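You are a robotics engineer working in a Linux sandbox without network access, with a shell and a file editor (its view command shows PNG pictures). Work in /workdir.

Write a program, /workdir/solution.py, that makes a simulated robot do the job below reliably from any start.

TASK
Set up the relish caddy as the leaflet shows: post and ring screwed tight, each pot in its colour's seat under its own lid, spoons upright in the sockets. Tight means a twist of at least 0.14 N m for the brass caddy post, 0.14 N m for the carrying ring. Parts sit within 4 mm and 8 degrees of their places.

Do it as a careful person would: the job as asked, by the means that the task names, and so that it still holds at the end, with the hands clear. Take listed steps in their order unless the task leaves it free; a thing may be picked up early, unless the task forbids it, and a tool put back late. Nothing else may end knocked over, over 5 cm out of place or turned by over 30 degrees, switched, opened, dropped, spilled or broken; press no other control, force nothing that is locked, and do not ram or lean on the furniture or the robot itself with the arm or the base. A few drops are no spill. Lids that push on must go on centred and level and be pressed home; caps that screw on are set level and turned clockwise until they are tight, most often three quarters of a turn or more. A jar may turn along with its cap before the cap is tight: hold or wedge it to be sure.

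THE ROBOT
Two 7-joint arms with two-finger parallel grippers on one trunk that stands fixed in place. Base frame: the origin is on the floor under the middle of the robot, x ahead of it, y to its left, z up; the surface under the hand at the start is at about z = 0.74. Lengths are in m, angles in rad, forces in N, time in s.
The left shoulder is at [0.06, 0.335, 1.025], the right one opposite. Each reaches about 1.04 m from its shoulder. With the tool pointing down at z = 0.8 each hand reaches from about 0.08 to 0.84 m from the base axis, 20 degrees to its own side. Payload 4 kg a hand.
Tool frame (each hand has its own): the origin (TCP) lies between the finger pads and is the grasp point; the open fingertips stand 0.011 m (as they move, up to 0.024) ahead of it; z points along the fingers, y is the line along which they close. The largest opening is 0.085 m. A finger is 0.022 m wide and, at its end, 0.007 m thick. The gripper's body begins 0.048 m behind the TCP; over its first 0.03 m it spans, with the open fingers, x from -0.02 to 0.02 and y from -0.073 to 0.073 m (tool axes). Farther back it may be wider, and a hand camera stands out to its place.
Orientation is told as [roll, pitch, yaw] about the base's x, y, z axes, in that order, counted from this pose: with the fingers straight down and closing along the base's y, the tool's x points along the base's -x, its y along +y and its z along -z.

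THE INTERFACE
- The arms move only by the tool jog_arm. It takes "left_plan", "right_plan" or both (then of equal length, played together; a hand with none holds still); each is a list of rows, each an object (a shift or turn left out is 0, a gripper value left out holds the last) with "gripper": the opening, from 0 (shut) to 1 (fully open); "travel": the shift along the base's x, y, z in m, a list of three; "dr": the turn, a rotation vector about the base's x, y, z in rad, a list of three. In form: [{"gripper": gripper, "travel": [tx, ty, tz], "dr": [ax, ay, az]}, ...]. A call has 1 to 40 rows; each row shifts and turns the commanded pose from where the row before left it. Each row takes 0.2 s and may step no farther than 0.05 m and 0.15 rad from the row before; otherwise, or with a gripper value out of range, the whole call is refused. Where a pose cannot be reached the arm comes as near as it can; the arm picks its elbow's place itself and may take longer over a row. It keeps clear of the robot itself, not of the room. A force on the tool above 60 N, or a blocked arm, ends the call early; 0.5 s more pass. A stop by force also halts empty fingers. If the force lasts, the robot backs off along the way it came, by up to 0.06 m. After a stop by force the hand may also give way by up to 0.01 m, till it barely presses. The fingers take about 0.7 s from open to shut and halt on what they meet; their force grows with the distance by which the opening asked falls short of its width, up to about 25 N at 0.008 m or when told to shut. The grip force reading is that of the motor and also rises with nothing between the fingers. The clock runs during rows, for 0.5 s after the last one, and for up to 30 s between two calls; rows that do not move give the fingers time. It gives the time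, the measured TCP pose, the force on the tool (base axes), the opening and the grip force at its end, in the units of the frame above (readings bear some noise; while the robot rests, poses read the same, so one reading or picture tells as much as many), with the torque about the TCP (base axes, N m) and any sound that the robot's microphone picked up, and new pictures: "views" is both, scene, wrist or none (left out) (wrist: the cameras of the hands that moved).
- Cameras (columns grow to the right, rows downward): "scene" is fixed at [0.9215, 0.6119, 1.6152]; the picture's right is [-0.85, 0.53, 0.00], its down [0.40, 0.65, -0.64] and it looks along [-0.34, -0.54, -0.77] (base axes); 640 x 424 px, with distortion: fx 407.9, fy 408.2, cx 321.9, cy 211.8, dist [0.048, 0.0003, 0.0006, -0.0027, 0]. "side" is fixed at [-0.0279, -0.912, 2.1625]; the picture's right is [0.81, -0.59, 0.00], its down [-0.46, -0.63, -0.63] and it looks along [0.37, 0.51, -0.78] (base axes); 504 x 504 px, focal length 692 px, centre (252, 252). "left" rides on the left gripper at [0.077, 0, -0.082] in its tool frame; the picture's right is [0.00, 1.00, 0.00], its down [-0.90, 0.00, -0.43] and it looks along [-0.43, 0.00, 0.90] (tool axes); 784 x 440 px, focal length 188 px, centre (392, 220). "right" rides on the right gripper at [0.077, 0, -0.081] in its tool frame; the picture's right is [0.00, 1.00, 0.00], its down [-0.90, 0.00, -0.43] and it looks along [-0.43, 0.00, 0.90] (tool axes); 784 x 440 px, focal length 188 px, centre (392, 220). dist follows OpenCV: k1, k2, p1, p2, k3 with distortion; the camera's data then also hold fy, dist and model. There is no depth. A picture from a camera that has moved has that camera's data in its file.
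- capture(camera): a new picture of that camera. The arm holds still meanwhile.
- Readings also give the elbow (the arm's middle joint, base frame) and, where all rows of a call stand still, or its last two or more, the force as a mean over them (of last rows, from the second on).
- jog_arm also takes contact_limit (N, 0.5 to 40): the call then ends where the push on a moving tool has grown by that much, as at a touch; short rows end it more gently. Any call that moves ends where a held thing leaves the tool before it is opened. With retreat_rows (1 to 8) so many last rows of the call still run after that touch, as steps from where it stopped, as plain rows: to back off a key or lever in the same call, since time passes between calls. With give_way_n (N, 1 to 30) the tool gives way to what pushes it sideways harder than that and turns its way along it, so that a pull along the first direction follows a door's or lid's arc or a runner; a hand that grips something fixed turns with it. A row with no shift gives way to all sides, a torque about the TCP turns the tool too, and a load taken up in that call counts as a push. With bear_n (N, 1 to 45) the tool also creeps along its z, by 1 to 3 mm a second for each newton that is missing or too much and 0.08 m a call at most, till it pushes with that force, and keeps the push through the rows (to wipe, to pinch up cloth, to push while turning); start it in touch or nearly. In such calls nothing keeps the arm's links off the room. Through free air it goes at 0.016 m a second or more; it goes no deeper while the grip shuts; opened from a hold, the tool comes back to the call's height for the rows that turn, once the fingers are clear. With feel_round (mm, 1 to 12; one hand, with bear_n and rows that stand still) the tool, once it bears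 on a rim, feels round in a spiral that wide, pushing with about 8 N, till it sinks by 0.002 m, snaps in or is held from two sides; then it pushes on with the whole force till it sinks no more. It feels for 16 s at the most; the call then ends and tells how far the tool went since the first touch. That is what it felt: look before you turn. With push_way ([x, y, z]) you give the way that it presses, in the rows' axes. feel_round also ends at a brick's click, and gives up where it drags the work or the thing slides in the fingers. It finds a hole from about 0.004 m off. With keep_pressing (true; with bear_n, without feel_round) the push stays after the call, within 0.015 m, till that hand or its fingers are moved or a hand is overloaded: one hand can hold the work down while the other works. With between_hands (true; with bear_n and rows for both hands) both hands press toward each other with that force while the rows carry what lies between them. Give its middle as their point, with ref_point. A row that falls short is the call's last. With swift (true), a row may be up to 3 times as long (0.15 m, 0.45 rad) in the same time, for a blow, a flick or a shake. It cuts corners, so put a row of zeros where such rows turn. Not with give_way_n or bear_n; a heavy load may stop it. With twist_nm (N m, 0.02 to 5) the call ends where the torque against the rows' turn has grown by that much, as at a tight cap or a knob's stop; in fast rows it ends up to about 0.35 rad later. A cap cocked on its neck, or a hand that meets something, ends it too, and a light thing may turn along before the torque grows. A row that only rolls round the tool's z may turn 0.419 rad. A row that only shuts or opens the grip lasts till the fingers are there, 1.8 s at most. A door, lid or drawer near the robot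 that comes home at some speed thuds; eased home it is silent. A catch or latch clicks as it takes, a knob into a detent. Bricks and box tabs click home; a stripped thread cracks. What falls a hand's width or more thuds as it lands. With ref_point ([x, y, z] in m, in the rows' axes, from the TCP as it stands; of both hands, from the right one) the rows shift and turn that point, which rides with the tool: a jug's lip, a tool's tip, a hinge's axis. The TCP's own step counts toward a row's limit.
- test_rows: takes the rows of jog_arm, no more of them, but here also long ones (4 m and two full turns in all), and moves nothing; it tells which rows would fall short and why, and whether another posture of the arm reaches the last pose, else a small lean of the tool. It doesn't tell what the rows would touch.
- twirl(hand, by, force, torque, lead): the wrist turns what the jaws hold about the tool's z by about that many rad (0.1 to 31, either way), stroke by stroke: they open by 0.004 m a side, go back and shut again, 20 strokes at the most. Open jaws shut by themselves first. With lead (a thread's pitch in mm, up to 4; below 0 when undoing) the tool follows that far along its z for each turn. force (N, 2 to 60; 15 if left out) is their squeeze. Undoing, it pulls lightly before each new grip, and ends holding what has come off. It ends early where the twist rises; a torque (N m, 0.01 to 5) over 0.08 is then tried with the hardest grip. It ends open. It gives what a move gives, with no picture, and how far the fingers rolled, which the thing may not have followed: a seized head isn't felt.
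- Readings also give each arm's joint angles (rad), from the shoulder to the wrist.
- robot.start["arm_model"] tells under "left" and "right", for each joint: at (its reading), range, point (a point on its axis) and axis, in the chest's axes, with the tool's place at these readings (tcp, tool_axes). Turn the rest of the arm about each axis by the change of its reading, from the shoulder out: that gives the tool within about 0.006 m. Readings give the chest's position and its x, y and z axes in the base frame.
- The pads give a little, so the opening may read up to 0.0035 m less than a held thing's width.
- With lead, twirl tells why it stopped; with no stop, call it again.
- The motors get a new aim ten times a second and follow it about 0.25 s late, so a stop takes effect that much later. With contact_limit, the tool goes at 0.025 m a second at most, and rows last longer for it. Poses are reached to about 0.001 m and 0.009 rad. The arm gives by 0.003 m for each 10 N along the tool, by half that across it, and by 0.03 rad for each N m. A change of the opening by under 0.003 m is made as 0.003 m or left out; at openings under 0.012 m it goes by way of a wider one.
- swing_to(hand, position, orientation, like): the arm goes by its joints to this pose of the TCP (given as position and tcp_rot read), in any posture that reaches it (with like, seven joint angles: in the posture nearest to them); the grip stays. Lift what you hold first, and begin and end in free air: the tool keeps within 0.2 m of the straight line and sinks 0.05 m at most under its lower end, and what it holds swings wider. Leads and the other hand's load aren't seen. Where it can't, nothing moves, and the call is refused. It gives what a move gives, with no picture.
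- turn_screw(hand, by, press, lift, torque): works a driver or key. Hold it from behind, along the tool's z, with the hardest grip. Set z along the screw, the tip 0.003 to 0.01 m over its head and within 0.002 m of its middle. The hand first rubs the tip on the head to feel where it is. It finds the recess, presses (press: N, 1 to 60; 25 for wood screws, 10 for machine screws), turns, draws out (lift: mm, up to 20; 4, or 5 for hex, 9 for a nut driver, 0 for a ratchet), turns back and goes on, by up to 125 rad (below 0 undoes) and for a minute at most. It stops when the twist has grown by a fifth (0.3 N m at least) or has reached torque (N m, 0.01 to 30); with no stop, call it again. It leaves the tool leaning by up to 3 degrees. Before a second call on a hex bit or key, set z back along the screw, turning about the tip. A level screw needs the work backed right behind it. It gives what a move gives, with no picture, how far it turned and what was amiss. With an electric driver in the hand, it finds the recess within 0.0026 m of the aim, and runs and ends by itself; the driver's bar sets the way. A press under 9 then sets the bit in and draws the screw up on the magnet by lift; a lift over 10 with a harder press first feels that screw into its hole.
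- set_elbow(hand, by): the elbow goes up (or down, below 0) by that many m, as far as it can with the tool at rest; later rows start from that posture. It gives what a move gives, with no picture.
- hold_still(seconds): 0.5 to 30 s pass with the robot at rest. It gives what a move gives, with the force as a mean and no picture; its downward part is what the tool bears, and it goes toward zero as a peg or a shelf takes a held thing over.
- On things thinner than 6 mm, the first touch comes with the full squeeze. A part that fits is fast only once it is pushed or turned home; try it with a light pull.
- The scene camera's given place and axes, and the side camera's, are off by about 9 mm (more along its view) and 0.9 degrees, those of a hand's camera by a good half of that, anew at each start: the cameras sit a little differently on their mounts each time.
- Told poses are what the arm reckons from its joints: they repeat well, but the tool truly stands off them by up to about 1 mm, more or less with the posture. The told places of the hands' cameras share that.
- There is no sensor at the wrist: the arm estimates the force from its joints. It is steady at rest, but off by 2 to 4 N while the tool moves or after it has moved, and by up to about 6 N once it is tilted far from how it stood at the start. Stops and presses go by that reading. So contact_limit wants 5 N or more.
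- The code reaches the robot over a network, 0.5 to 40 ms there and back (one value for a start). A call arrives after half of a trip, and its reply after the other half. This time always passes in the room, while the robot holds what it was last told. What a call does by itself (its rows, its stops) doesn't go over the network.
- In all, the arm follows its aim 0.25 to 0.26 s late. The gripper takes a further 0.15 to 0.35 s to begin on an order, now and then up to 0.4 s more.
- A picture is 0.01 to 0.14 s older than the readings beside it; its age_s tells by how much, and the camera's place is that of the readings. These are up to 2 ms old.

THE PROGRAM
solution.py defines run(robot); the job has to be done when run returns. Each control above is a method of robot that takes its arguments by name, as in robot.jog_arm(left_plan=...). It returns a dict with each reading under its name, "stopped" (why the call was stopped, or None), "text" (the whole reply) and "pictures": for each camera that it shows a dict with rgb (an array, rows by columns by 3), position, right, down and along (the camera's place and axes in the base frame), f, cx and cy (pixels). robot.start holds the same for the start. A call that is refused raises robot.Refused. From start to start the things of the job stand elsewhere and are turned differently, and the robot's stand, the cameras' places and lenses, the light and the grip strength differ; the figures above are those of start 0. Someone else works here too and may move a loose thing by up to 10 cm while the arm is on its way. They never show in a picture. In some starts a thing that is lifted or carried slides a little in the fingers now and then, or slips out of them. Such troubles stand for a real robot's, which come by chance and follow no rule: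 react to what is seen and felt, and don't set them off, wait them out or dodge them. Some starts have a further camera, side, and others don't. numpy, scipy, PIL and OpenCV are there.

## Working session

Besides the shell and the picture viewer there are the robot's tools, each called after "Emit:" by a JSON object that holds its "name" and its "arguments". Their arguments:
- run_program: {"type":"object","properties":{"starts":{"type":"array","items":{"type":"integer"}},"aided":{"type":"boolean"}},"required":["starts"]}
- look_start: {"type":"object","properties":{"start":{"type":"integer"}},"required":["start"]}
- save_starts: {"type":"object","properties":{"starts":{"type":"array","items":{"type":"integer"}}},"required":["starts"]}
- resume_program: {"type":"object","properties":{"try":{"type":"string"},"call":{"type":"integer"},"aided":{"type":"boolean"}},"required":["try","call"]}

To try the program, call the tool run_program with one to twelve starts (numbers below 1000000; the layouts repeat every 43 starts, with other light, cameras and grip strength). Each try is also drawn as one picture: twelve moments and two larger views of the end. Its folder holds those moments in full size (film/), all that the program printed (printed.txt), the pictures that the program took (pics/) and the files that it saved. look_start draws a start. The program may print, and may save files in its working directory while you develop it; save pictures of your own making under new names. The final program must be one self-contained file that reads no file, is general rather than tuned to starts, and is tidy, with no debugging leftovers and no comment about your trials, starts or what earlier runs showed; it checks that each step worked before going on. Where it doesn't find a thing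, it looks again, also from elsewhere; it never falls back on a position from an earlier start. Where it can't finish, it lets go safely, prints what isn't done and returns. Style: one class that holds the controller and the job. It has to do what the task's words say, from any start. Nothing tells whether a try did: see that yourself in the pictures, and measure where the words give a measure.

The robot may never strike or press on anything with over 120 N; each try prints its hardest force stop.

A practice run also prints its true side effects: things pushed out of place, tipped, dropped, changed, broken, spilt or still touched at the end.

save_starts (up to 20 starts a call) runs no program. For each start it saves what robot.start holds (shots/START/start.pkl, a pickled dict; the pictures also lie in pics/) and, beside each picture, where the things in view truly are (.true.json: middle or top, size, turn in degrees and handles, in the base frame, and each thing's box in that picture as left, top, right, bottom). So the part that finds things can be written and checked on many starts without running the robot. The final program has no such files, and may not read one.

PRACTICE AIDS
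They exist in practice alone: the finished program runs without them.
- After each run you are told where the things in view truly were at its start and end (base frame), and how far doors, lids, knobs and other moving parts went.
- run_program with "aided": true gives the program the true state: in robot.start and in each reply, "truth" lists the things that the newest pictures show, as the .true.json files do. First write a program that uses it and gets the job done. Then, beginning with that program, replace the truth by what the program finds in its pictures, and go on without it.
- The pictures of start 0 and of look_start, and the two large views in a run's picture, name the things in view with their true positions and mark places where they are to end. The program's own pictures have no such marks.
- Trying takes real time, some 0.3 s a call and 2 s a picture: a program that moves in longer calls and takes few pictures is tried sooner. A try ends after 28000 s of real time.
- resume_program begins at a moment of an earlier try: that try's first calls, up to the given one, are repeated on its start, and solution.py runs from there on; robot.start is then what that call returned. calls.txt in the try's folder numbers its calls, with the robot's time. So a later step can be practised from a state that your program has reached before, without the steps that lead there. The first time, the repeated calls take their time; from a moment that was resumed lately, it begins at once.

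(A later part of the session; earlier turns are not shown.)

```bash
cd /workdir; sed -n 1,420p tmp/job.py
```

```text
SHOULDER = {'left': np.array([0.06, 0.335, 1.025]), 'right': np.array([0.06, -0.335, 1.025])}
SIDE = {'left': 1, 'right': -1}
OTHER = {'left': 'right', 'right': 'left'}
ELBOW_UP = {'left': [0.0, 0.6, -0.6, 1.3, 0.3, 1.4, 2.5], 'right': [-0.6, 0.6, -1.4, 1.4, 0.6, 1.6, 2.4]}
LEAST_YAW = {'left': -45, 'right': -285}
REST = {'left': np.array([0.52, 0.52, 0.98]), 'right': np.array([0.52, -0.27, 0.98])}
STATIONS = {'left': [(0.66, 0.22), (0.66, 0.48), (0.60, 0.02), (0.54, 0.34), (0.54, 0.60), (0.50, 0.14)],
            'right': [(0.66, -0.34), (0.64, -0.10), (0.56, 0.08), (0.54, -0.22), (0.60, -0.50), (0.50, -0.02)]}
SPARE_SPOTS = [np.array([0.41, y, TABLE]) for y in (-0.1, 0.05, 0.2)]
SEARCH_SPOTS = [np.array([x, y, TRAY]) for x in (0.44, 0.63, 0.82) for y in (-0.45, -0.25, -0.05, 0.15, 0.35, 0.55)]
WRIST, ARM_FOLDED, ARM_STRETCHED = 0.3095, 0.28, 0.728
NUDGES = [(0, 0), (0, 0), (1.3, 0), (-1.3, 0), (0, 1.3), (0, -1.3), (0, 0), (2.2, 1.2), (-2.2, -1.2)]
PITCH, THREAD_TURNS, TWIST = 0.001, 4, 0.22
SOCKETS = [SOCKET_RADIUS * way(90 * k) for k in range(4)]
BURIED = 22.3


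def kind(hand, tilt, period, least, pitches, girths=(), **lengths):
    """How a sort of part is handled; lengths in mm, angles in degrees.

    tilt: lean of the tool; period: turn after which the part looks the same (0: any); least: the support at which
    it counts as seen; pitches: leans at which it may rest after a fall; girths: height, width and own axis (None:
    any across) of the holds on it when it lies, the handiest first; top: its height; seat: height of its base over
    the table when set in; lead: the way it goes down into its place; grasp: height and width at which it is held
    when it stands; depth: how far the fingertips pass that spot; play: extra opening.
    """
    sort = Record(hand=hand, tilt=tilt, period=period, least=least, pitches=pitches,
                  girths=[(1e-3 * spot, 1e-3 * width, axis) for spot, width, axis in girths],
                  **{name: np.multiply(value, 1e-3) for name, value in lengths.items()})
    sort.spot, sort.width = sort.grasp
    return sort


FOOT = kind('left', 0, 0, 0.45, (0,), top=67, seat=0, lead=0, grasp=(44, 13), depth=12, play=24)
TURNTABLE = kind('left', 0, 360, 0.36, (0, 10, 20, 30), top=35, seat=20, lead=47, grasp=(24, 28), depth=12, play=16)
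POST = kind('left', 0, 0, 0.45, (0, 87, 75, 100), [(64.5, 26, None), (36, 10.4, None), (7, 20, None)],
            top=94, seat=60, lead=7, grasp=(64.5, 26), depth=14, play=16)
RING = kind('left', 0, 180, 0.45, (0, 96, 82, 110), [(34, 44, 0), (28, 55.7, 2)],
            top=56, seat=145, lead=5, grasp=(34, 5.5), depth=9, play=26)
POT = kind('right', 30, 0, 0.48, (0, 90, 15, 75, 105, 30, 60, 45, 180, 165, 120), [(32, 50, None), (27.5, 55, 2)],
           top=55, seat=28, lead=10, grasp=(38, 50), depth=13, play=13)
LID = kind('right', 30, 0, 0.48, (0, 15, 135, 30, 150, 120, 45, 180, 165, 60, 75, 90, 105), [(8, 49.5, None)],
           top=30, seat=76.5, lead=7, grasp=(25, 18), depth=5, play=16)
SPOON = kind('right', 40, 360, 0.36, (90, 101, 79, 111, 68), [(spot, 6, None) for spot in (46, 57, 35, 23, 11)],
             top=98, seat=28, lead=22, grasp=(46, 6), depth=8, play=28)
TRAYWARE = kind('right', 0, 360, 0.38, (0,), top=22, seat=0, lead=0, grasp=(0, 0), depth=0, play=0)


def attitude(yaw, tilt=0.0):
    """The tool's axes when it heads toward yaw and its fingers lean forward by tilt."""
    return spin(yaw) @ turn([0, -np.radians(tilt), 0]) @ np.diag([-1.0, 1.0, -1.0])


def rotation_vector(R):
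    return Rotation.from_matrix(R).as_rotvec()


def bearing(vector):
    """The heading of a direction."""
    return np.degrees(np.arctan2(vector[1], vector[0]))


def wrap(degrees, period=360):
    return (degrees + period / 2) % period - period / 2


def angle_between(a, b):
    return np.degrees(np.arctan2(np.linalg.norm(np.cross(a, b)), np.dot(a, b)))


def aligning(a, b):
    """The least rotation that takes the direction a to the direction b."""
    normal = np.cross(a, b)
    return turn(normal / max(np.linalg.norm(normal), 1e-9) * np.radians(angle_between(a, b)))


def at_height(p, z):
    return np.array([p[0], p[1], z])


def middle(part, sort=None):
    """The middle of a part, or of a match for a part of the given sort."""
    return part.p + (sort or part.kind).top / 2 * part.R[:, 2]


def yaw_of(hand, R):
    """The tool's heading, counted through the range that this hand's wrist can turn."""
    return (bearing(R[:, 1]) - 90 - LEAST_YAW[hand]) % 360 + LEAST_YAW[hand]


def longest_arm(arm, R):
    """How far the wrist gets from the shoulder: the elbow has to bend if the tool points back at the robot."""
    return ARM_STRETCHED - 0.0045 * max(angle_between(arm, R[:, 2]) - 118, 0)


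def within_reach(hand, p, R):
    """Whether the arm is long enough for a pose of the tool, and its wrist can roll that far."""
    arm = p - WRIST * R[:, 2] - SHOULDER[hand]
    yaw = yaw_of(hand, R)
    rolls = -25 < SIDE[hand] * (yaw - bearing(arm)) < 325 and 3 < yaw - LEAST_YAW[hand] < 357
    return rolls and ARM_FOLDED < np.linalg.norm(arm) < longest_arm(arm, R)


def is_far(hand, point, height):
    """Whether the hand has to lean to get over a point at this height above the tray."""
    return not within_reach(hand, at_height(point, TRAY + height + 0.05), attitude(bearing(point - SHOULDER[hand])))


def drawn_in(hand, p, R):
    """The pose, drawn toward the shoulder by as much as it lies beyond the arm's reach."""
    arm = p - WRIST * R[:, 2] - SHOULDER[hand]
    share = np.sqrt(longest_arm(arm, R) ** 2 - arm[2] ** 2) / np.linalg.norm(arm[:2])
    return p - max(1 - share, 0) * at_height(arm, 0), R


def line(hand, start, end, step):
    """Poses from start to end, turning the way round that the wrist allows."""
    (p, R), (q, Q) = start, end
    first, last = yaw_of(hand, R), yaw_of(hand, Q)
    lean = rotation_vector(spin(-last) @ Q @ (spin(-first) @ R).T)
    angle = np.radians(abs(last - first)) + np.linalg.norm(lean)
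    count = int(max(1, np.ceil(np.linalg.norm(q - p) / step), np.ceil(angle / 0.14)))
    return [(p + t * (q - p), spin(first + t * (last - first)) @ turn(t * lean) @ spin(-first) @ R)
            for t in np.arange(1, count + 1) / count]


def grasp_point(part, R, spot, width):
    """Where the TCP stands when a tool with these axes holds the part at the spot."""
    return part.p + spot * part.R[:, 2] - R[:, 2] * (reach_of_tips(width) - part.kind.depth)


def grasp_pose(part, yaw, tilt):
    R = attitude(yaw, tilt)
    return grasp_point(part, R, *part.kind.grasp), R


def resting_poses(part, pitch, level):
    """The part's poses at one lean, with its middle over the origin and its lowest point at the level."""
    sort, poses = part.kind, []
    headings = int(np.ceil(np.sin(np.radians(pitch)) * max(sort.top, 0.04) * np.pi / 0.006 + 1e-6))
    for heading in np.arange(headings) * 360 / headings:
        spins = range(0, sort.period, 10 if sort is TURNTABLE else 30) if sort.period and pitch < 45 else [heading]
        for own in spins:
            R = spin(heading) @ turn([np.radians(pitch), 0, 0]) @ spin(own - heading)
            poses.append((at_height(-sort.top / 2 * R[:, 2], level - (part.shape.skin @ R[2]).min()), R))
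    return poses


def tiling(centre, half, step):
    """Shifts within one tile, and the middles of the tiles that cover a rectangle."""
    tile = 23 * step
    xs, ys = (c + tile * (np.arange(n) - (n - 1) / 2) for c, n in zip(centre, np.ceil(2 * np.array(half) / tile)))
    return lattice(11 * step, step), [np.array([x, y, 0]) for x in xs for y in ys]


class RelishCaddy:
    """Assembles the caddy: the left hand builds the stand, the right hand loads it."""

    def __init__(self, robot):
        self.robot = robot
        self.now = robot.start
        self.aim = {hand: self.pose(hand) for hand in SHOULDER}
        self.mounts = {hand: Record(p=MOUNT_PLACE, R=MOUNT_AXES, margin=17) for hand in SHOULDER}
        self.load = {hand: None for hand in SHOULDER}
        self.tray_spots = {}
        self.failed_holds = []
        self.empty_places = []
        self.parts = []
        self.foot = self.add('foot', FOOT, foot_model())
        self.turntable = self.add('turntable', TURNTABLE, turntable_model())
        self.post = self.add('post', POST, post_model())
        self.ring = self.add('ring', RING, ring_model())
        self.pots = [self.add(f'{colour} pot', POT, pot_model(colour)) for colour in COLOURS]
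        self.lids = [self.add(f'{colour} lid', LID, lid_model(colour)) for colour in COLOURS]
        self.spoons = [self.add(f'spoon {k + 1}', SPOON, spoon_model(BURIED)) for k in range(4)]
        self.rack = self.add('spoon rack', TRAYWARE, rack_model())
        self.left_tray = self.add('left tray', TRAYWARE, tray_model(138.5, 0, 307))
        self.rack.done = self.left_tray.done = True
        for k, (pot, lid) in enumerate(zip(self.pots, self.lids)):
            pot.berth = lid.berth = SEAT_RADIUS * way(45 + 90 * k)

    def add(self, name, sort, shape):
        """Enters a part whose place is not yet known. Its berth is where it belongs on the turntable."""
        part = Record(name=name, kind=sort, shape=shape, p=None, R=np.eye(3), berth=np.zeros(3),
                      fallen=False, mounted=False, tight=False, done=False, attempts=0, spots_tried=[])
        self.parts.append(part)
        return part

    def known(self, but=None):
        return [part for part in self.parts if part.p is not None and part is not but]

    # Moving

    def pose(self, hand):
        R = Rotation.from_euler('xyz', self.now[f'{hand}_tcp_rot']).as_matrix() @ attitude(0)
        return np.array(self.now[f'{hand}_position']), R

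    def opening(self, hand):
        return self.now[f'{hand}_opening']

    def holding(self, hand):
        return self.load[hand] is not None

    def note(self, hand, reply, share=1.0):
        """Takes in a reply. The record of the commanded pose is drawn toward the measured one by a share."""
        self.now = reply
        (p, R), (q, Q) = self.aim[hand], self.pose(hand)
        self.aim[hand] = p + share * (q - p), turn(share * rotation_vector(Q @ R.T)) @ R
        load = self.load[hand]
        if load:
            load.part.p, load.part.R = q + Q @ load.p, Q @ load.R
            if self.opening(hand) < 0.002:
                self.load[hand] = None

    def follow(self, hand, poses, opening=None, bound=False, **limits):
        """Runs through the poses, one row each. Tells whether the tool got to the end.

        A tool that is bound to something fixed is pulled off its commanded pose, which its readings then don't tell.
        """
        for first in range(0, len(poses), 40):
            rows, (p, R) = [], self.aim[hand]
            for q, Q in poses[first:first + 40]:
                shift, twist = np.round(q - p, 4), np.round(rotation_vector(Q @ R.T), 4)
                rows.append({'travel': shift.tolist(), 'dr': twist.tolist()})
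                p, R = p + shift, turn(twist) @ R
            if opening is not None:
                rows[0]['gripper'] = float(np.clip(opening / 0.085, 0, 1))
            reply = self.robot.jog_arm(**{f'{hand}_plan': rows}, **limits)
            self.aim[hand] = p, R
            short = bool(reply['stopped']) or np.linalg.norm(reply[f'{hand}_position'] - p) > 0.008
            self.note(hand, reply, 1.0 if short else 0.0 if bound else 0.5)
            if self.load[hand] and 'left the tool' in reply['text']:
                self.grip(hand, 0)
            if short:
                return False
        return True

    def move(self, hand, p, R=None, step=0.03, **options):
        end = np.array(p), self.aim[hand][1] if R is None else R
        return self.follow(hand, line(hand, self.aim[hand], end, step), **options)

    def shift(self, hand, by, **options):
        return self.move(hand, self.aim[hand][0] + by, **options)

    def grip(self, hand, opening, bound=False):
        self.follow(hand, [self.aim[hand]], opening, bound)

    def gap(self, points, spare=None):
        """The least distance of the points from the known parts, up to 0.05."""
        gaps = [0.05]
        for part in self.known(spare):
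            size = np.linalg.norm(part.shape.skin, axis=1).max()
            near = points[np.linalg.norm(points - part.p, axis=1) < size + 0.05]
            if len(near):
                gaps.append(distance(near, part))
        return min(gaps)

    def swept(self, hand, poses, opening, slide=0.0):
        """Points on the hand and on its load at the poses; the load may have slid down by so much."""
        local, load = hand_points(opening), self.load[hand]
        points = [p + local @ R.T for p, R in poses]
        if load:
            body = load.p + load.part.shape.skin @ load.R.T
            points += [p + body @ R.T - sag * UP for p, R in poses for sag in {0, slide / 2, slide}]
        return np.vstack(points)

    def clearance(self, hand, poses, opening, slide=0.0):
        """The least distance that the hand and its load keep from the other parts."""
        load = self.load[hand]
        return self.gap(self.swept(hand, poses, opening, slide), load and load.part)

    def route(self, hand, p, R, opening):
        """Poses that go up, across and down, as low as clears the parts, also if the load slides in the fingers."""
        (start, S), load = self.aim[hand], self.load[hand]
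        wide, low = max(self.opening(hand), opening or 0), max(start[2], p[2])
        slide = min(0.03, load.part.kind.top - load.part.kind.spot + load.part.kind.depth) if load else 0
        for z in np.arange(low, max(low, 1.1) + 0.004, 0.008):
            over, above = (at_height(start, z), S), (at_height(p, z), R)
            across = [drawn_in(hand, *pose) for pose in line(hand, over, above, 0.012)]
            high = self.swept(hand, across, wide)[:, 2].min() > TRAY + 0.064
            if high and self.clearance(hand, across, wide, slide) > 0.009:
                break
        step, poses = 0.025 if load else 0.04, []
        across = [drawn_in(hand, *pose) for pose in [over] + line(hand, over, above, step)]
        for leg in [(start, S), across[0]], across, [across[-1], (p, R)]:
            if not all(np.allclose(a, b, atol=1e-4) for a, b in zip(leg[0], leg[-1])):
                poses += [pose for a, b in zip(leg, leg[1:]) for pose in line(hand, a, b, step + 0.001)] + leg[-1:]
        return poses or [(p, R)]

    def travel(self, hand, p, R, opening=None):
        """Goes to a pose. An arm that jams or winds its wrist the wrong way starts afresh from its usual posture."""
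        arrived = self.follow(hand, self.route(hand, p, R, opening), opening)
        jammed = not arrived and not self.now['stopped']
        wound = self.now[f'{hand}_joint angles'][5] < 0 and R[2, 0] < 0.1 and not self.load[hand]
        if (jammed or wound) and self.take_up_posture(hand):
            arrived = self.follow(hand, self.route(hand, p, R, opening), opening)
        return arrived

    def rest(self, hand):
        """Draws a hand back to its own side."""
        if np.linalg.norm(self.aim[hand][0] - REST[hand]) > 0.01:
            self.travel(hand, REST[hand], attitude(130 * SIDE[hand], -45))

    def take_up_posture(self, hand):
        """Raises the hand clear of the parts and swings the arm into its usual posture."""
        p, R = self.aim[hand]
        self.move(hand, *drawn_in(hand, at_height(p, max(p[2], 1.03)), R))
        if self.pose(hand)[0][2] < 0.99:
            return False
        place = (SHOULDER[hand] + [0.36, 0, 0.025]).tolist()
        try:
            reply = self.robot.swing_to(hand=hand, position=place, orientation=[0, 0, 0], like=ELBOW_UP[hand])
        except self.robot.Refused:
            return False
        self.note(hand, reply)
        return True

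    # Looking

    def look(self, hand):
        """Takes a picture with a hand's camera."""
        picture = self.robot.capture(camera=hand)['pictures'][hand]
        view = make_view(picture, self.pose(hand)[0], self.mounts[hand])
        blank_out_fingers(view, view.p, view.R, self.opening(hand), view.mount.margin)
        blank_out_fingers(view, *self.pose(OTHER[hand]), self.opening(OTHER[hand]), 3)
        return view

    def look_from(self, hand, p, R):
        """Takes a picture from the nearest pose that the empty hand can reach with room to spare."""
        for z in max(p[2], TRAY + 0.09) + np.arange(50) * 0.004:
            pose = drawn_in(hand, at_height(p, z), R)
            if self.clearance(hand, [pose], 0) > 0.018:
                break
        self.travel(hand, *pose, 0)
        return self.look(hand)

    def look_across(self, hand, point):
        """A view of a point from the hand's own side, with the camera above the fingers."""
        for azimuth in SIDE[hand] * np.array([130, 115, 145, 100, 85]):
            R = attitude(azimuth, -45)
            p = point + 0.165 * way(azimuth) + 0.095 * UP - R @ MOUNT_PLACE
            if within_reach(hand, p, R):
                break
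        return self.look_from(hand, p, R)

    def look_over(self, hand, point, height, beyond=False):
        """Two views down on a point, with the camera on the robot's side of the fingers or beyond them."""
        yaw = bearing(point - SHOULDER[hand]) + 15 * SIDE[hand]
        tilt = 20 * is_far(hand, point, height)
        R, ahead = (attitude(yaw + 180, -10), -0.05) if beyond else (attitude(yaw, tilt), 0.05 - 0.005 * tilt)
        return [self.look_from(hand, at_height(point, TRAY + height) + spin(yaw) @ [ahead, side, 0], R)
                for side in (-0.055, 0.055)]

    def best_match(self, part, views, poses, shifts, slack, count, **options):
        """Fits the likeliest candidates to the views and gives the one that is best confirmed."""
        best = Record(score=Record(merit=0.0))
        cover, taken = (self.known(part), []) if part.mounted else ([], [other.p for other in self.known(part)])
        for guess in candidates(part.shape, views, poses, shifts, count, cover, taken):
            fit([guess], views, slack, self.surroundings(part, guess), **options)
            guess.score = support(views, guess, self.surroundings(part, guess))
            if guess.score.merit > best.score.merit and (part.mounted or self.has_room(part, guess)):
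                best = guess
        return best

    def surroundings(self, part, match):
        """Copies of the other parts as they stand if this one is at the match: the turntable takes the caddy along."""
        others = [Record(**vars(other)) for other in self.known(part)]
        if part is self.turntable and part.mounted:
            change = match.R @ part.R.T
            for other in others:
                if other.mounted:
                    other.p = match.p + change @ (other.p - part.p)
                    other.R = other.R if other.kind in (FOOT, POST, RING) else change @ other.R
        return others

    def has_room(self, part, match):
        """Whether a match reaches into no other part, and lies not where the fingers have twice met nothing."""
        body, centre = part.shape.skin[part.shape.skin[:, 2] > part.kind.lead], middle(match, part.kind)
        apart = all(np.linalg.norm(match.p - other.p) > 0.01 for other in self.known(part))
        twin = any(other.kind is part.kind and np.linalg.norm(centre - middle(other)) < 0.01
                   for other in self.known(part))
        misses = sum(np.linalg.norm(centre - place) < 0.025 for place in self.empty_places)
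        spine = match.p + np.outer([0.1, 0.5, 0.9], part.kind.top * match.R[:, 2])
        perched = part.kind is SPOON and any(max(distance(point[None], tray) for point in spine) < 0.006
                                             for tray in self.known() if tray.kind is TRAYWARE)
        return apart and not twin and not perched and misses < 2 and self.gap(match.p + body @ match.R.T, part) > -0.003

    def adopt(self, part, match, strictness=1.0):
        """Takes over a match's pose if it is good enough."""
        if match.score.merit < strictness * part.kind.least:
            return False
        for other, moved in zip(self.known(part), self.surroundings(part, match)):
            other.p, other.R = moved.p, moved.R
        part.p, part.R = match.p, match.R
        return True

    def track(self, views, part, half=0.008):
        """Measures a part that stands about where it is thought to be."""
        turns = (-12, -8, -4, 0, 4, 8, 12) if part.kind.period else (0,)
        slack = [0.01, 0.01, 0, 0, 0, 0.2 * bool(part.kind.period)]
        poses = [(part.p, spin(angle) @ part.R) for angle in turns]
        kept = self.best_match(part, views, [(part.p, part.R)], np.zeros((1, 3)), slack, 1)
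        moved = self.best_match(part, views, poses, lattice(half, 0.001), slack, 2)
        return self.adopt(part, max(moved, kept, key=lambda match: match.score.merit))

    def still_there(self, part, view):
        """Tells whether a view shows the standing part where it is thought to be."""
        lean = 0.03 * (part.kind is SPOON)
        slack = [0.003, 0.003, 0, lean, lean, 0.2 * bool(part.kind.period)]
        match = self.best_match(part, [view], [(part.p, part.R)], lattice(0.003, 0.001), slack, 1)
        return match.score.merit > 0.75 * part.kind.least and np.linalg.norm(match.p - part.p) < 0.006

    def seek(self, views, part, centre, half, strictness=1.0):
        """Searches a rectangle for a part that stands upright."""
        shifts, tiles = tiling(centre, half, 0.003 if part.kind is TURNTABLE else 0.002)
        z = TABLE + part.kind.seat if part.mounted or part.kind is FOOT else TRAY
        turns = range(0, part.kind.period or 1, 4 if part.kind is TRAYWARE else 10 if part.kind is TURNTABLE else 30)
        poses = [(tile + z * UP, spin(angle)) for tile in tiles for angle in turns]
        slack = [0.01, 0.01, 0.005, 0, 0, 0.2 * bool(part.kind.period)]
        match = self.best_match(part, views, poses, shifts, slack, 8)
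```

```bash
cd /workdir; sed -n 420,800p tmp/job.py
```

```text
        match = self.best_match(part, views, poses, shifts, slack, 8)
        if match.score.merit < part.kind.least:
            return False
        if views[0].mount.margin < 10:
            slack[2] = 0
            poses = [(at_height(match.p, height), match.R) for height in ([z] if part.mounted else [TABLE, TRAY])]
            matches = [self.best_match(part, views, [pose], lattice(0.01, 0.001), slack, 1) for pose in poses]
            match = max(matches, key=lambda found: found.score.merit)
        else:
            match.p = at_height(match.p, z)
        return self.adopt(part, match, strictness)

    def seek_fallen(self, views, part, centre, half):
        """Searches a square for a part that rests in any attitude: in its place, on the table or on other parts."""
        sort, best = part.kind, Record(score=Record(merit=0.0))
        shifts, tiles = tiling(centre, (half, half), 0.003 if sort is TURNTABLE else 0.002)
        slack = [0.01, 0.01, 0.008, 0.2, 0.2, 0.2]
        rests = [(pitch, level) for count in (slice(3), slice(3, None))
                 for level in (0.742, 0.755, 0.768) for pitch in sort.pitches[count]]
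        if sort is SPOON:
            part.shape, slack = stray_spoon_model(), [0.01, 0.01, 0.005, 0.1, 0.1, 0.2]
        else:
            rests.insert(0, (0, TABLE + sort.seat))
        for pitch, level in rests:
            borne = [tile for tile in tiles if level < TRAY or self.gap(at_height(tile, level)[None]) < 0.045]
            poses = [(tile + p, R) for p, R in resting_poses(part, pitch, level) for tile in borne]
            match = self.best_match(part, views, poses, shifts, slack, 5, widths=(5, 4, 3, 2, 1.5, 1.5))
            if match.score.merit > best.score.merit and match.score.share > 0.5 and lowest(match) > TABLE - 0.008:
                best = match
            if best.score.merit > (0.48 if sort is SPOON else 0.68):
                break
        return self.adopt(part, best, 0.8 if sort is SPOON else 1.0)

    def survey(self, hand, parts):
        """Looks over this hand's side of the table, from more and more places, while any of the parts is missing."""
        area, views = ((0.62, 0.30 if hand == 'left' else -0.16), (0.21, 0.40)), []
        for place in STATIONS[hand]:
            if all(part.p is not None for part in parts):
                break
            views.append(self.look_from(hand, [*place, 0.96], attitude(20 if hand == 'left' else -5)))
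            for part in parts:
                if part.p is None and len(views) > 1 and not self.seek(views[-2:], part, *area):
                    self.seek(views[-1:], part, *area, 1.2)
        return views

    def calibrate(self, hand, parts, views):
        """Finds how the camera truly sits on the hand, from views of the same parts at different headings.

        Parts that the calibrated views don't confirm are forgotten.
        """
        mount, seeds = self.mounts[hand], []
        for view in views:
            seeds.append([])
            for part in parts:
                slack = [0.01, 0.01, 0.008, 0.02, 0.02, 0.1 * bool(part.kind.period)]
                seed = self.best_match(part, [view], [(part.p, part.R)], lattice(0.026, 0.002), slack, 1,
                                       widths=(5, 4, 3, 2, 1.5))
                seeds[-1].append(seed if seed.score.merit > 0.45 and seed.score.share > 0.6 else None)
        if sum(any(row) for row in seeds) < 5:
            return False
        fit(parts, views, [0.02, 0.02, 0, 0, 0, 0.1], parts, (2, 2, 2, 1.5, 1.5, 1.5),
            mount_slack=[0.006] * 3 + [0.01] * 3, seeds=seeds)
        mount.margin = 7
        scores = [support(views, part, parts) for part in parts]
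        for part, score in zip(parts, scores):
            if score.merit < part.kind.least:
                part.p = None
        return np.median([score.edges for score in scores]) > 0.45

    def get_to_know(self, hand, parts, hub, poses):
        """Calibrates this hand's camera on the parts that it finds at once, then looks again for the others."""
        for _ in range(3):
            self.mounts[hand] = Record(p=MOUNT_PLACE, R=MOUNT_AXES, margin=17)
            for part in parts:
                part.p = None
            views = self.survey(hand, parts)
            places = [part.p for part in hub if part.p is not None]
            if not places:
                continue
            views += [self.look_from(hand, np.median(places, 0) + offset, attitude(yaw, tilt))
                      for offset, yaw, tilt in poses]
            if not self.calibrate(hand, [part for part in parts if part.p is not None], views):
                continue
            self.survey(hand, parts)
            if all(part.p is not None for part in parts):
                centre = np.mean([part.p for part in hub], 0)
                self.tray_spots[hand] = [centre] + [centre + share * (part.p - centre)
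                                                    for share in (0.5, 0.9) for part in hub]
                return views
        missing = ', '.join(part.name for part in parts if part.p is None)
        raise RuntimeError(f'could not find: {missing}' if missing else f'the {hand} camera could not be calibrated')

    def find_spoons(self, views):
        """Finds the rack of spoons, which stands behind the pots."""
        rack, centre = self.rack, np.median([pot.p for pot in self.pots], 0)
        for side in (0.0, -0.08, 0.08):
            if self.seek(views, rack, centre[:2] + [0.08, 0], (0.045, 0.09)):
                for spoon, x in zip(self.spoons, RACK_HOLES):
                    spoon.p, spoon.R = rack.p + 1e-3 * x * rack.R[:, 0], rack.R
                rack.shape = tray_model(153.5, 42, -236, rack_pieces())
                rack.R = rack.R if (centre - rack.p) @ rack.R[:, 1] < 0 else spin(180) @ rack.R
                return
            views = [self.look_from('right', centre + [0.07, side + y, 0.15], attitude(0, 30)) for y in (-0.06, 0.06)]
        raise RuntimeError('could not find the spoons')

    def locate_left_tray(self):
        """The post and the ring stand on two pins of the left tray, which tell where its rim runs."""
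        span = self.post.p - self.ring.p
        if abs(np.linalg.norm(span) - 0.15) < 0.005:
            self.left_tray.R = spin(bearing(span))
            self.left_tray.p = self.ring.p + span / 2 - 0.038 * self.left_tray.R[:, 1]

    def find_again(self, part):
        """Finds a part that was moved or has fallen: round where it last was, then farther and farther off."""
        last = middle(part)
        if part.kind is SPOON and self.stands_in_hole(part):
            return
        places = [(part.kind.hand, last, half) for half in ((0.13,) if part.kind is SPOON else (0.11, 0.20))]
        places += [('left' if spot[1] > 0.1 else 'right', spot, 0.13)
                   for spot in sorted(SEARCH_SPOTS, key=lambda spot: np.linalg.norm(spot - last))]
        for hand, centre, half in places:
            self.rest(OTHER[hand])
            if not self.search(hand, part, centre, half):
                continue
            close = half < 0.15 and np.linalg.norm((middle(part) - centre)[:2]) < 0.05
            if close or self.search(hand, part, middle(part), 0.02):
                return
        raise RuntimeError(f'the {part.name} is lost')

    def search(self, hand, part, centre, half):
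        """Looks down on a square from four sides, and tells whether the part is in it."""
        upright = part is self.foot or part is self.turntable and part.mounted
        if not upright:
            part.p, part.mounted = None, False
        height = 0.22 if half > 0.15 else 0.165 if part.kind is POST else 0.125
        views = self.look_over(hand, centre, height, True) + self.look_over(hand, centre, height)
        if upright:
            return self.seek(views, part, centre[:2], (half, half))
        found = self.seek_fallen(views, part, centre[:2], half)
        if found:
            self.classify(part)
        return found

    def stands_in_hole(self, spoon):
        """Tells whether a spoon stands in its socket or in the rack, under the place where it last was."""
        last, socket = middle(spoon), self.place_of(spoon)
        holes = [self.rack.p + 1e-3 * x * self.rack.R[:, 0] for x in RACK_HOLES] + [socket] * int(spoon.berth.any())
        hole = min(holes, key=lambda place: np.linalg.norm((place - last)[:2]))
        if spoon.fallen or np.linalg.norm((hole - last)[:2]) > 0.03:
            return False
        spoon.p, spoon.R, spoon.shape = hole, spin(bearing(spoon.R[:, 0])), spoon_model(BURIED)
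        if hole is socket:
            spoon.mounted = True
            spoon.mounted = self.sits_right(spoon, self.look_round(middle(spoon)))
            return spoon.mounted
        p, R = grasp_pose(spoon, 0, SPOON.tilt)
        view = self.look_from('right', p + 0.085 * UP, R)
        poses = [(hole, spin(angle)) for angle in range(0, 180, 15)]
        match = self.best_match(spoon, [view], poses, lattice(0.003, 0.001), [0.003, 0.003, 0, 0.03, 0.03, 0.2], 3)
        return self.adopt(spoon, match, 1.2)

    def classify(self, part):
        """Notes whether a part that was found sits in its place, stands level on the table or tray, or has fallen."""
        if part.kind is SPOON:
            part.berth = np.zeros(3)
        level = TRAY if part.p[2] > (TABLE + TRAY) / 2 else TABLE
        part.mounted = self.carrier(part).mounted and self.in_place(part)
        part.fallen = not part.mounted and (abs(part.p[2] - level) > 0.003 or angle_between(part.R[:, 2], UP) > 5)
        if not part.fallen:
            part.p = self.place_of(part) if part.mounted else at_height(middle(part), level)
            part.R = aligning(part.R[:, 2], UP) @ part.R

    def check_neighbours(self, view, part):
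        """Notices loose parts nearby that have been moved."""
        for other in self.known(part):
            loose = not other.mounted and not other.fallen and other.kind not in (SPOON, TRAYWARE)
            if loose and np.linalg.norm(other.p - part.p) < 0.2:
                score = support([view], other, self.known())
                if score.share > 0.7 and score.tint < 0.6:
                    self.seek([view], other, other.p[:2], (0.12, 0.12), 1.2)

    def measure_load(self, hand, views):
        """Measures how the held part sits between the fingers. Gives how far it has slid since the last measure."""
        load, (p, R) = self.load[hand], self.pose(hand)
        part, before = load.part, middle(load.part)
        pivot = p + reach_of_tips(self.opening(hand)) * R[:, 2]
        swings = [turn(np.radians(angle) * R[:, 1]) for angle in (0, -5, 5, -10, 10, -16, 16, -23, 23)]
        poses = [(pivot + swing @ (part.p - pivot), swing @ part.R) for swing in swings]
        slack = [0.003, 0.001, 0.003, 0.004, 0.04, 0.05 * bool(part.kind.period)]
        slides = lattice(0.018, 0.001, R[:, 0], R[:, 2]) - 0.014 * UP
        kept = self.best_match(part, views, poses[:1], np.zeros((1, 3)), slack, 1, about=(p, R))
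        slid = self.best_match(part, views, poses, slides, slack, 4, about=(p, R))
        moved = slid.score.merit > max(kept.score.merit + 0.04, part.kind.least)
        self.adopt(part, slid if moved else kept, 0.7)
        load.p, load.R = (part.p - p) @ R, R.T @ part.R
        return np.linalg.norm(middle(part) - before)

    # Taking and putting down

    def choose_grasp(self, part):
        """The heading and lean at which the hand can take a standing part with room to spare."""
        sort, hand = part.kind, part.kind.hand
        own = bearing(part.R[:, 0])
        if sort is RING:
            yaws = [(own - 30) % 180 + 30]
        elif sort is TURNTABLE:
            yaws = [(own - 15) % 90 + 15]
        elif hand == 'left':
            yaws = [30, 60, 90, 120, 150, 180]
        else:
            yaws = [0, 10, -10, 20, -20, 30, -30, 45, -45, 60, -60, -75, -90]
        options = []
        for tilt in (0, 15, 30) if sort is FOOT else (sort.tilt,):
            for yaw in yaws:
                p, R = grasp_pose(part, yaw, tilt)
                if within_reach(hand, p + 0.02 * UP, R):
                    points = self.swept(hand, [(p + z * UP, R) for z in (0, 0.012, 0.025)], sort.width + sort.play)
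                    options.append((min(self.gap(points, part), 0.004), -len(options), yaw, tilt))
        return max(options)[2:] if options and max(options)[0] > 0 else None

    def close_on(self, hand, part, width):
        """Shuts the fingers, and tells whether they hold the part by the expected width."""
        self.grip(hand, 0)
        if not max(width - 0.0035, 0.87 * width) < self.opening(hand) < min(width + 0.0035, 1.3 * width):
            return False
        if part.kind is SPOON:
            part.shape = spoon_model()
        p, R = self.pose(hand)
        spot = part.p + part.kind.spot * part.R[:, 2]
        self.load[hand] = Record(part=part, p=(part.p - p) @ R - [0, (spot - p) @ R[:, 1], 0], R=R.T @ part.R)
        part.mounted = False
        return True

    def pick(self, part):
        """Takes hold of a standing part, looking again above it and with the fingers round it."""
        sort, hand = part.kind, part.kind.hand
        hover = UP * (sort.top - sort.spot + sort.depth + 0.022)
        for _ in range(4):
            grasp = self.choose_grasp(part)
            if grasp is None:
                return False
            planned, R = grasp_pose(part, *grasp)
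            if not self.travel(hand, planned + hover, R, sort.width + sort.play):
                return False
            view = self.look(hand)
            if not self.track([view], part):
                if sort is SPOON or not self.seek([view], part, part.p[:2], (0.12, 0.12), 1.2):
                    return False
                continue
            self.check_neighbours(view, part)
            fresh = self.choose_grasp(part)
            if fresh is None or abs(fresh[0] - grasp[0]) > 8:
                continue
            p, R = grasp_pose(part, *fresh)
            if np.linalg.norm(p - planned) > 0.01:
                continue
            self.move(hand, p + hover - 0.01 * UP, R)
            if self.move(hand, p, R, 0.005, contact_limit=9) and self.still_there(part, self.look(hand)):
                if self.close_on(hand, part, sort.width):
                    return True
                self.grip(hand, sort.width + sort.play)
            self.shift(hand, hover, step=0.015)
        return False

    def lift(self, hand):
        """Raises what the hand has taken, and sets it back if it doesn't stay firm between the fingers."""
        part, start = self.load[hand].part, self.aim[hand][0]
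        firm = self.shift(hand, 0.03 * UP, step=0.01) and self.holding(hand)
        if firm and part.kind not in (RING, SPOON):
            firm = self.measure_load(hand, [self.look(hand)]) < 0.009
        if not firm and self.holding(hand):
            self.move(hand, start, step=0.003, contact_limit=7)
            self.release(hand, part)

    def release(self, hand, part):
        """Opens the fingers and draws them back along their own line."""
        sort = part.kind
        self.load[hand] = None
        self.grip(hand, max(sort.width, self.opening(hand)) + sort.play)
        self.shift(hand, -self.aim[hand][1][:, 2] * (sort.top - sort.spot + sort.depth + 0.015), step=0.015)

    def holds(self, part, hand):
        """The ways in which a hand can reach a fallen part. A spoon may be pinched askew: it swings into line."""
        sort, axis, floor = part.kind, part.R[:, 2], max(lowest(part), TABLE)
        leaning = axis[2] > 0.7
        girths = [(*sort.grasp, 1 if sort is RING else None)] if leaning else sort.girths
        yaws = bearing(part.R[:, 0] if leaning else axis) + np.arange(0, 360, 10)
        for (rank, (spot, width, own)), yaw, tilt in product(enumerate(girths), yaws, (0, -15, 15, -30, 30, -45)):
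            R = attitude(yaw, tilt)
            closing = R[:, 1] - (R[:, 1] @ axis) * axis if own is None else (R[:, 1] @ part.R[:, own]) * part.R[:, own]
            skew = angle_between(R[:, 1], closing)
            if np.linalg.norm(closing) < (0.75 if sort is SPOON else 0.9) or tilt == 30 and not leaning:
                continue
            if sort is not SPOON:
                R, skew = aligning(R[:, 1], closing) @ R, 0
            p = grasp_point(part, R, spot, width)
            sunk = floor + 0.001 - (p + hand_points(width) @ R.T)[:, 2].min()
            p, centre = p + max(sunk, 0) * UP, part.p + spot * axis
            if within_reach(hand, p + 0.03 * UP, R):
                swing = aligning(closing, R[:, 1])
                yield Record(hand=hand, p=p, R=R, tilt=tilt, skew=skew, width=width, centre=centre,
                             held=Record(p=centre + swing @ (part.p - centre), R=swing @ part.R),
                             opening=width + (0.010 + 0.0003 * skew if sort is SPOON else min(sort.play, 0.016)),
                             stands=rank == 0 and self.stands_up(part, hand, swing @ axis @ R),
                             grounded=sunk > -0.003 and centre[2] < floor + 0.012)

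    def cost_of(self, hold, part):
        """Favours square holds with room to spare that can stand the part up and have not failed before."""
        p, R = hold.p, hold.R
        way_in = [(p - min(back, 0.045) * R[:, 2] + max(back - 0.045, 0) * UP, R) for back in np.arange(13) * 0.0075]
        gap = self.gap(self.swept(hold.hand, way_in, hold.opening), part if part.kind is SPOON else None)
        swung = self.gap(hold.held.p + part.shape.skin @ hold.held.R.T, part) if hold.skew > 5 else 0
        failures = sum(np.linalg.norm(p - old.p) < 0.015 and np.abs(R - old.R).max() < 0.3 for old in self.failed_holds)
        return (5e4 * max(0.0035 - gap, 0) + 300 * failures + 100 * (not hold.stands) + 50 * (swung < 0)
                + 150 * (hold.hand != part.kind.hand) + 0.3 * abs(hold.tilt) + 0.1 * hold.skew ** 2
                + 1e3 * abs(R[2, 1]) * hold.width + 300 * np.linalg.norm(hold.centre - middle(part)))

    @staticmethod
    def righting_tilt(axis):
        """The lean of the tool that stands a part upright, from the part's axis in the tool's frame."""
        return -np.degrees(np.arctan2(axis[0], -axis[2]))

    def stands_up(self, part, hand, axis):
        """Whether the hand can lean far enough to stand the part up; a lid falls upright from far over."""
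        tilt = self.righting_tilt(axis)
        if part.kind is SPOON:
            return hand == SPOON.hand and part.berth.any() and 15 < tilt < 52
        return abs(tilt) < (105 if part.kind is LID else 52)

    def gather(self, part):
        """Takes up a fallen part and puts it down handier than it was; a spoon that can be righted is kept."""
        holds = [hold for hand in SHOULDER for hold in self.holds(part, hand)]
        if not holds:
            raise RuntimeError(f'the {part.name} is out of reach')
        hold = min(holds, key=lambda option: self.cost_of(option, part))
        hand, back = hold.hand, -0.045 * hold.R[:, 2]
        self.rest(OTHER[hand])
        if not self.travel(hand, hold.p + back, hold.R, hold.opening):
            self.failed_holds.append(hold)
            return
        if self.move(hand, hold.p + back / 4, hold.R, 0.005, contact_limit=8):
            if self.move(hand, hold.p, hold.R, 0.002, contact_limit=6) and hold.grounded:
                self.shift(hand, -0.008 * UP, step=0.002, contact_limit=6)
        error = self.pose(hand)[0] - hold.p
        arrived = np.linalg.norm(error[:2]) < 0.006 and error[2] < 0.005
        if arrived and hold.grounded:
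            self.shift(hand, 0.0007 * UP)
        part.p, part.R = hold.held.p, hold.held.R
        if not (arrived and self.close_on(hand, part, hold.width)):
            self.failed_holds.append(hold)
            if self.opening(hand) < 0.002:
                self.empty_places.append(middle(part))
            self.grip(hand, hold.opening)
            self.shift(hand, back, step=0.015)
            return
        part.fallen = False
        self.shift(hand, 0.03 * UP, step=0.01)
        if self.holding(hand) and not (part.kind is SPOON and hold.stands):
            self.put_down(hand, hold.stands)

    def spot_merit(self, hand, spot, pose, upright):
        """Favours free spots on the part's own tray, not tried before, where it can also be taken up again."""
        load, (p, R) = self.load[hand], pose
        part, top = load.part, R @ load.R[:, 2]
        astray = abs(wrap(bearing(-R[:, 2] if upright else top) - bearing(SHOULDER[part.kind.hand] - spot)))
        if not within_reach(hand, p + 0.04 * UP, R) or astray > 100 and not upright:
            return -np.inf
        centre = at_height(spot, TRAY + 0.02)
        room = self.gap(centre[None], part) - 0.2 * np.linalg.norm(spot - self.tray_spots[part.kind.hand][0])
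        gap = self.clearance(hand, [pose, (p - 0.04 * R[:, 2], R)], self.opening(hand) + part.kind.play)
        if not upright:
            righting_hand = centre + hand_points(part.kind.width + 0.016) @ attitude(bearing(top), -45).T
            gap = min(gap, self.gap(righting_hand, part))
        tried = sum(np.linalg.norm(spot - old) < 0.02 for old in part.spots_tried)
        return min(gap, 0.008) + 0.1 * room - (1e-5 if upright else 1e-4) * astray - 0.003 * tried

    def put_down(self, hand, upright):
        """Sets the held part on a free spot, best on its tray: upright, or lying with its top toward its arm."""
        load, options = self.load[hand], []
        part, axis = load.part, load.R[:, 2]
        tilt = self.righting_tilt(axis)
```

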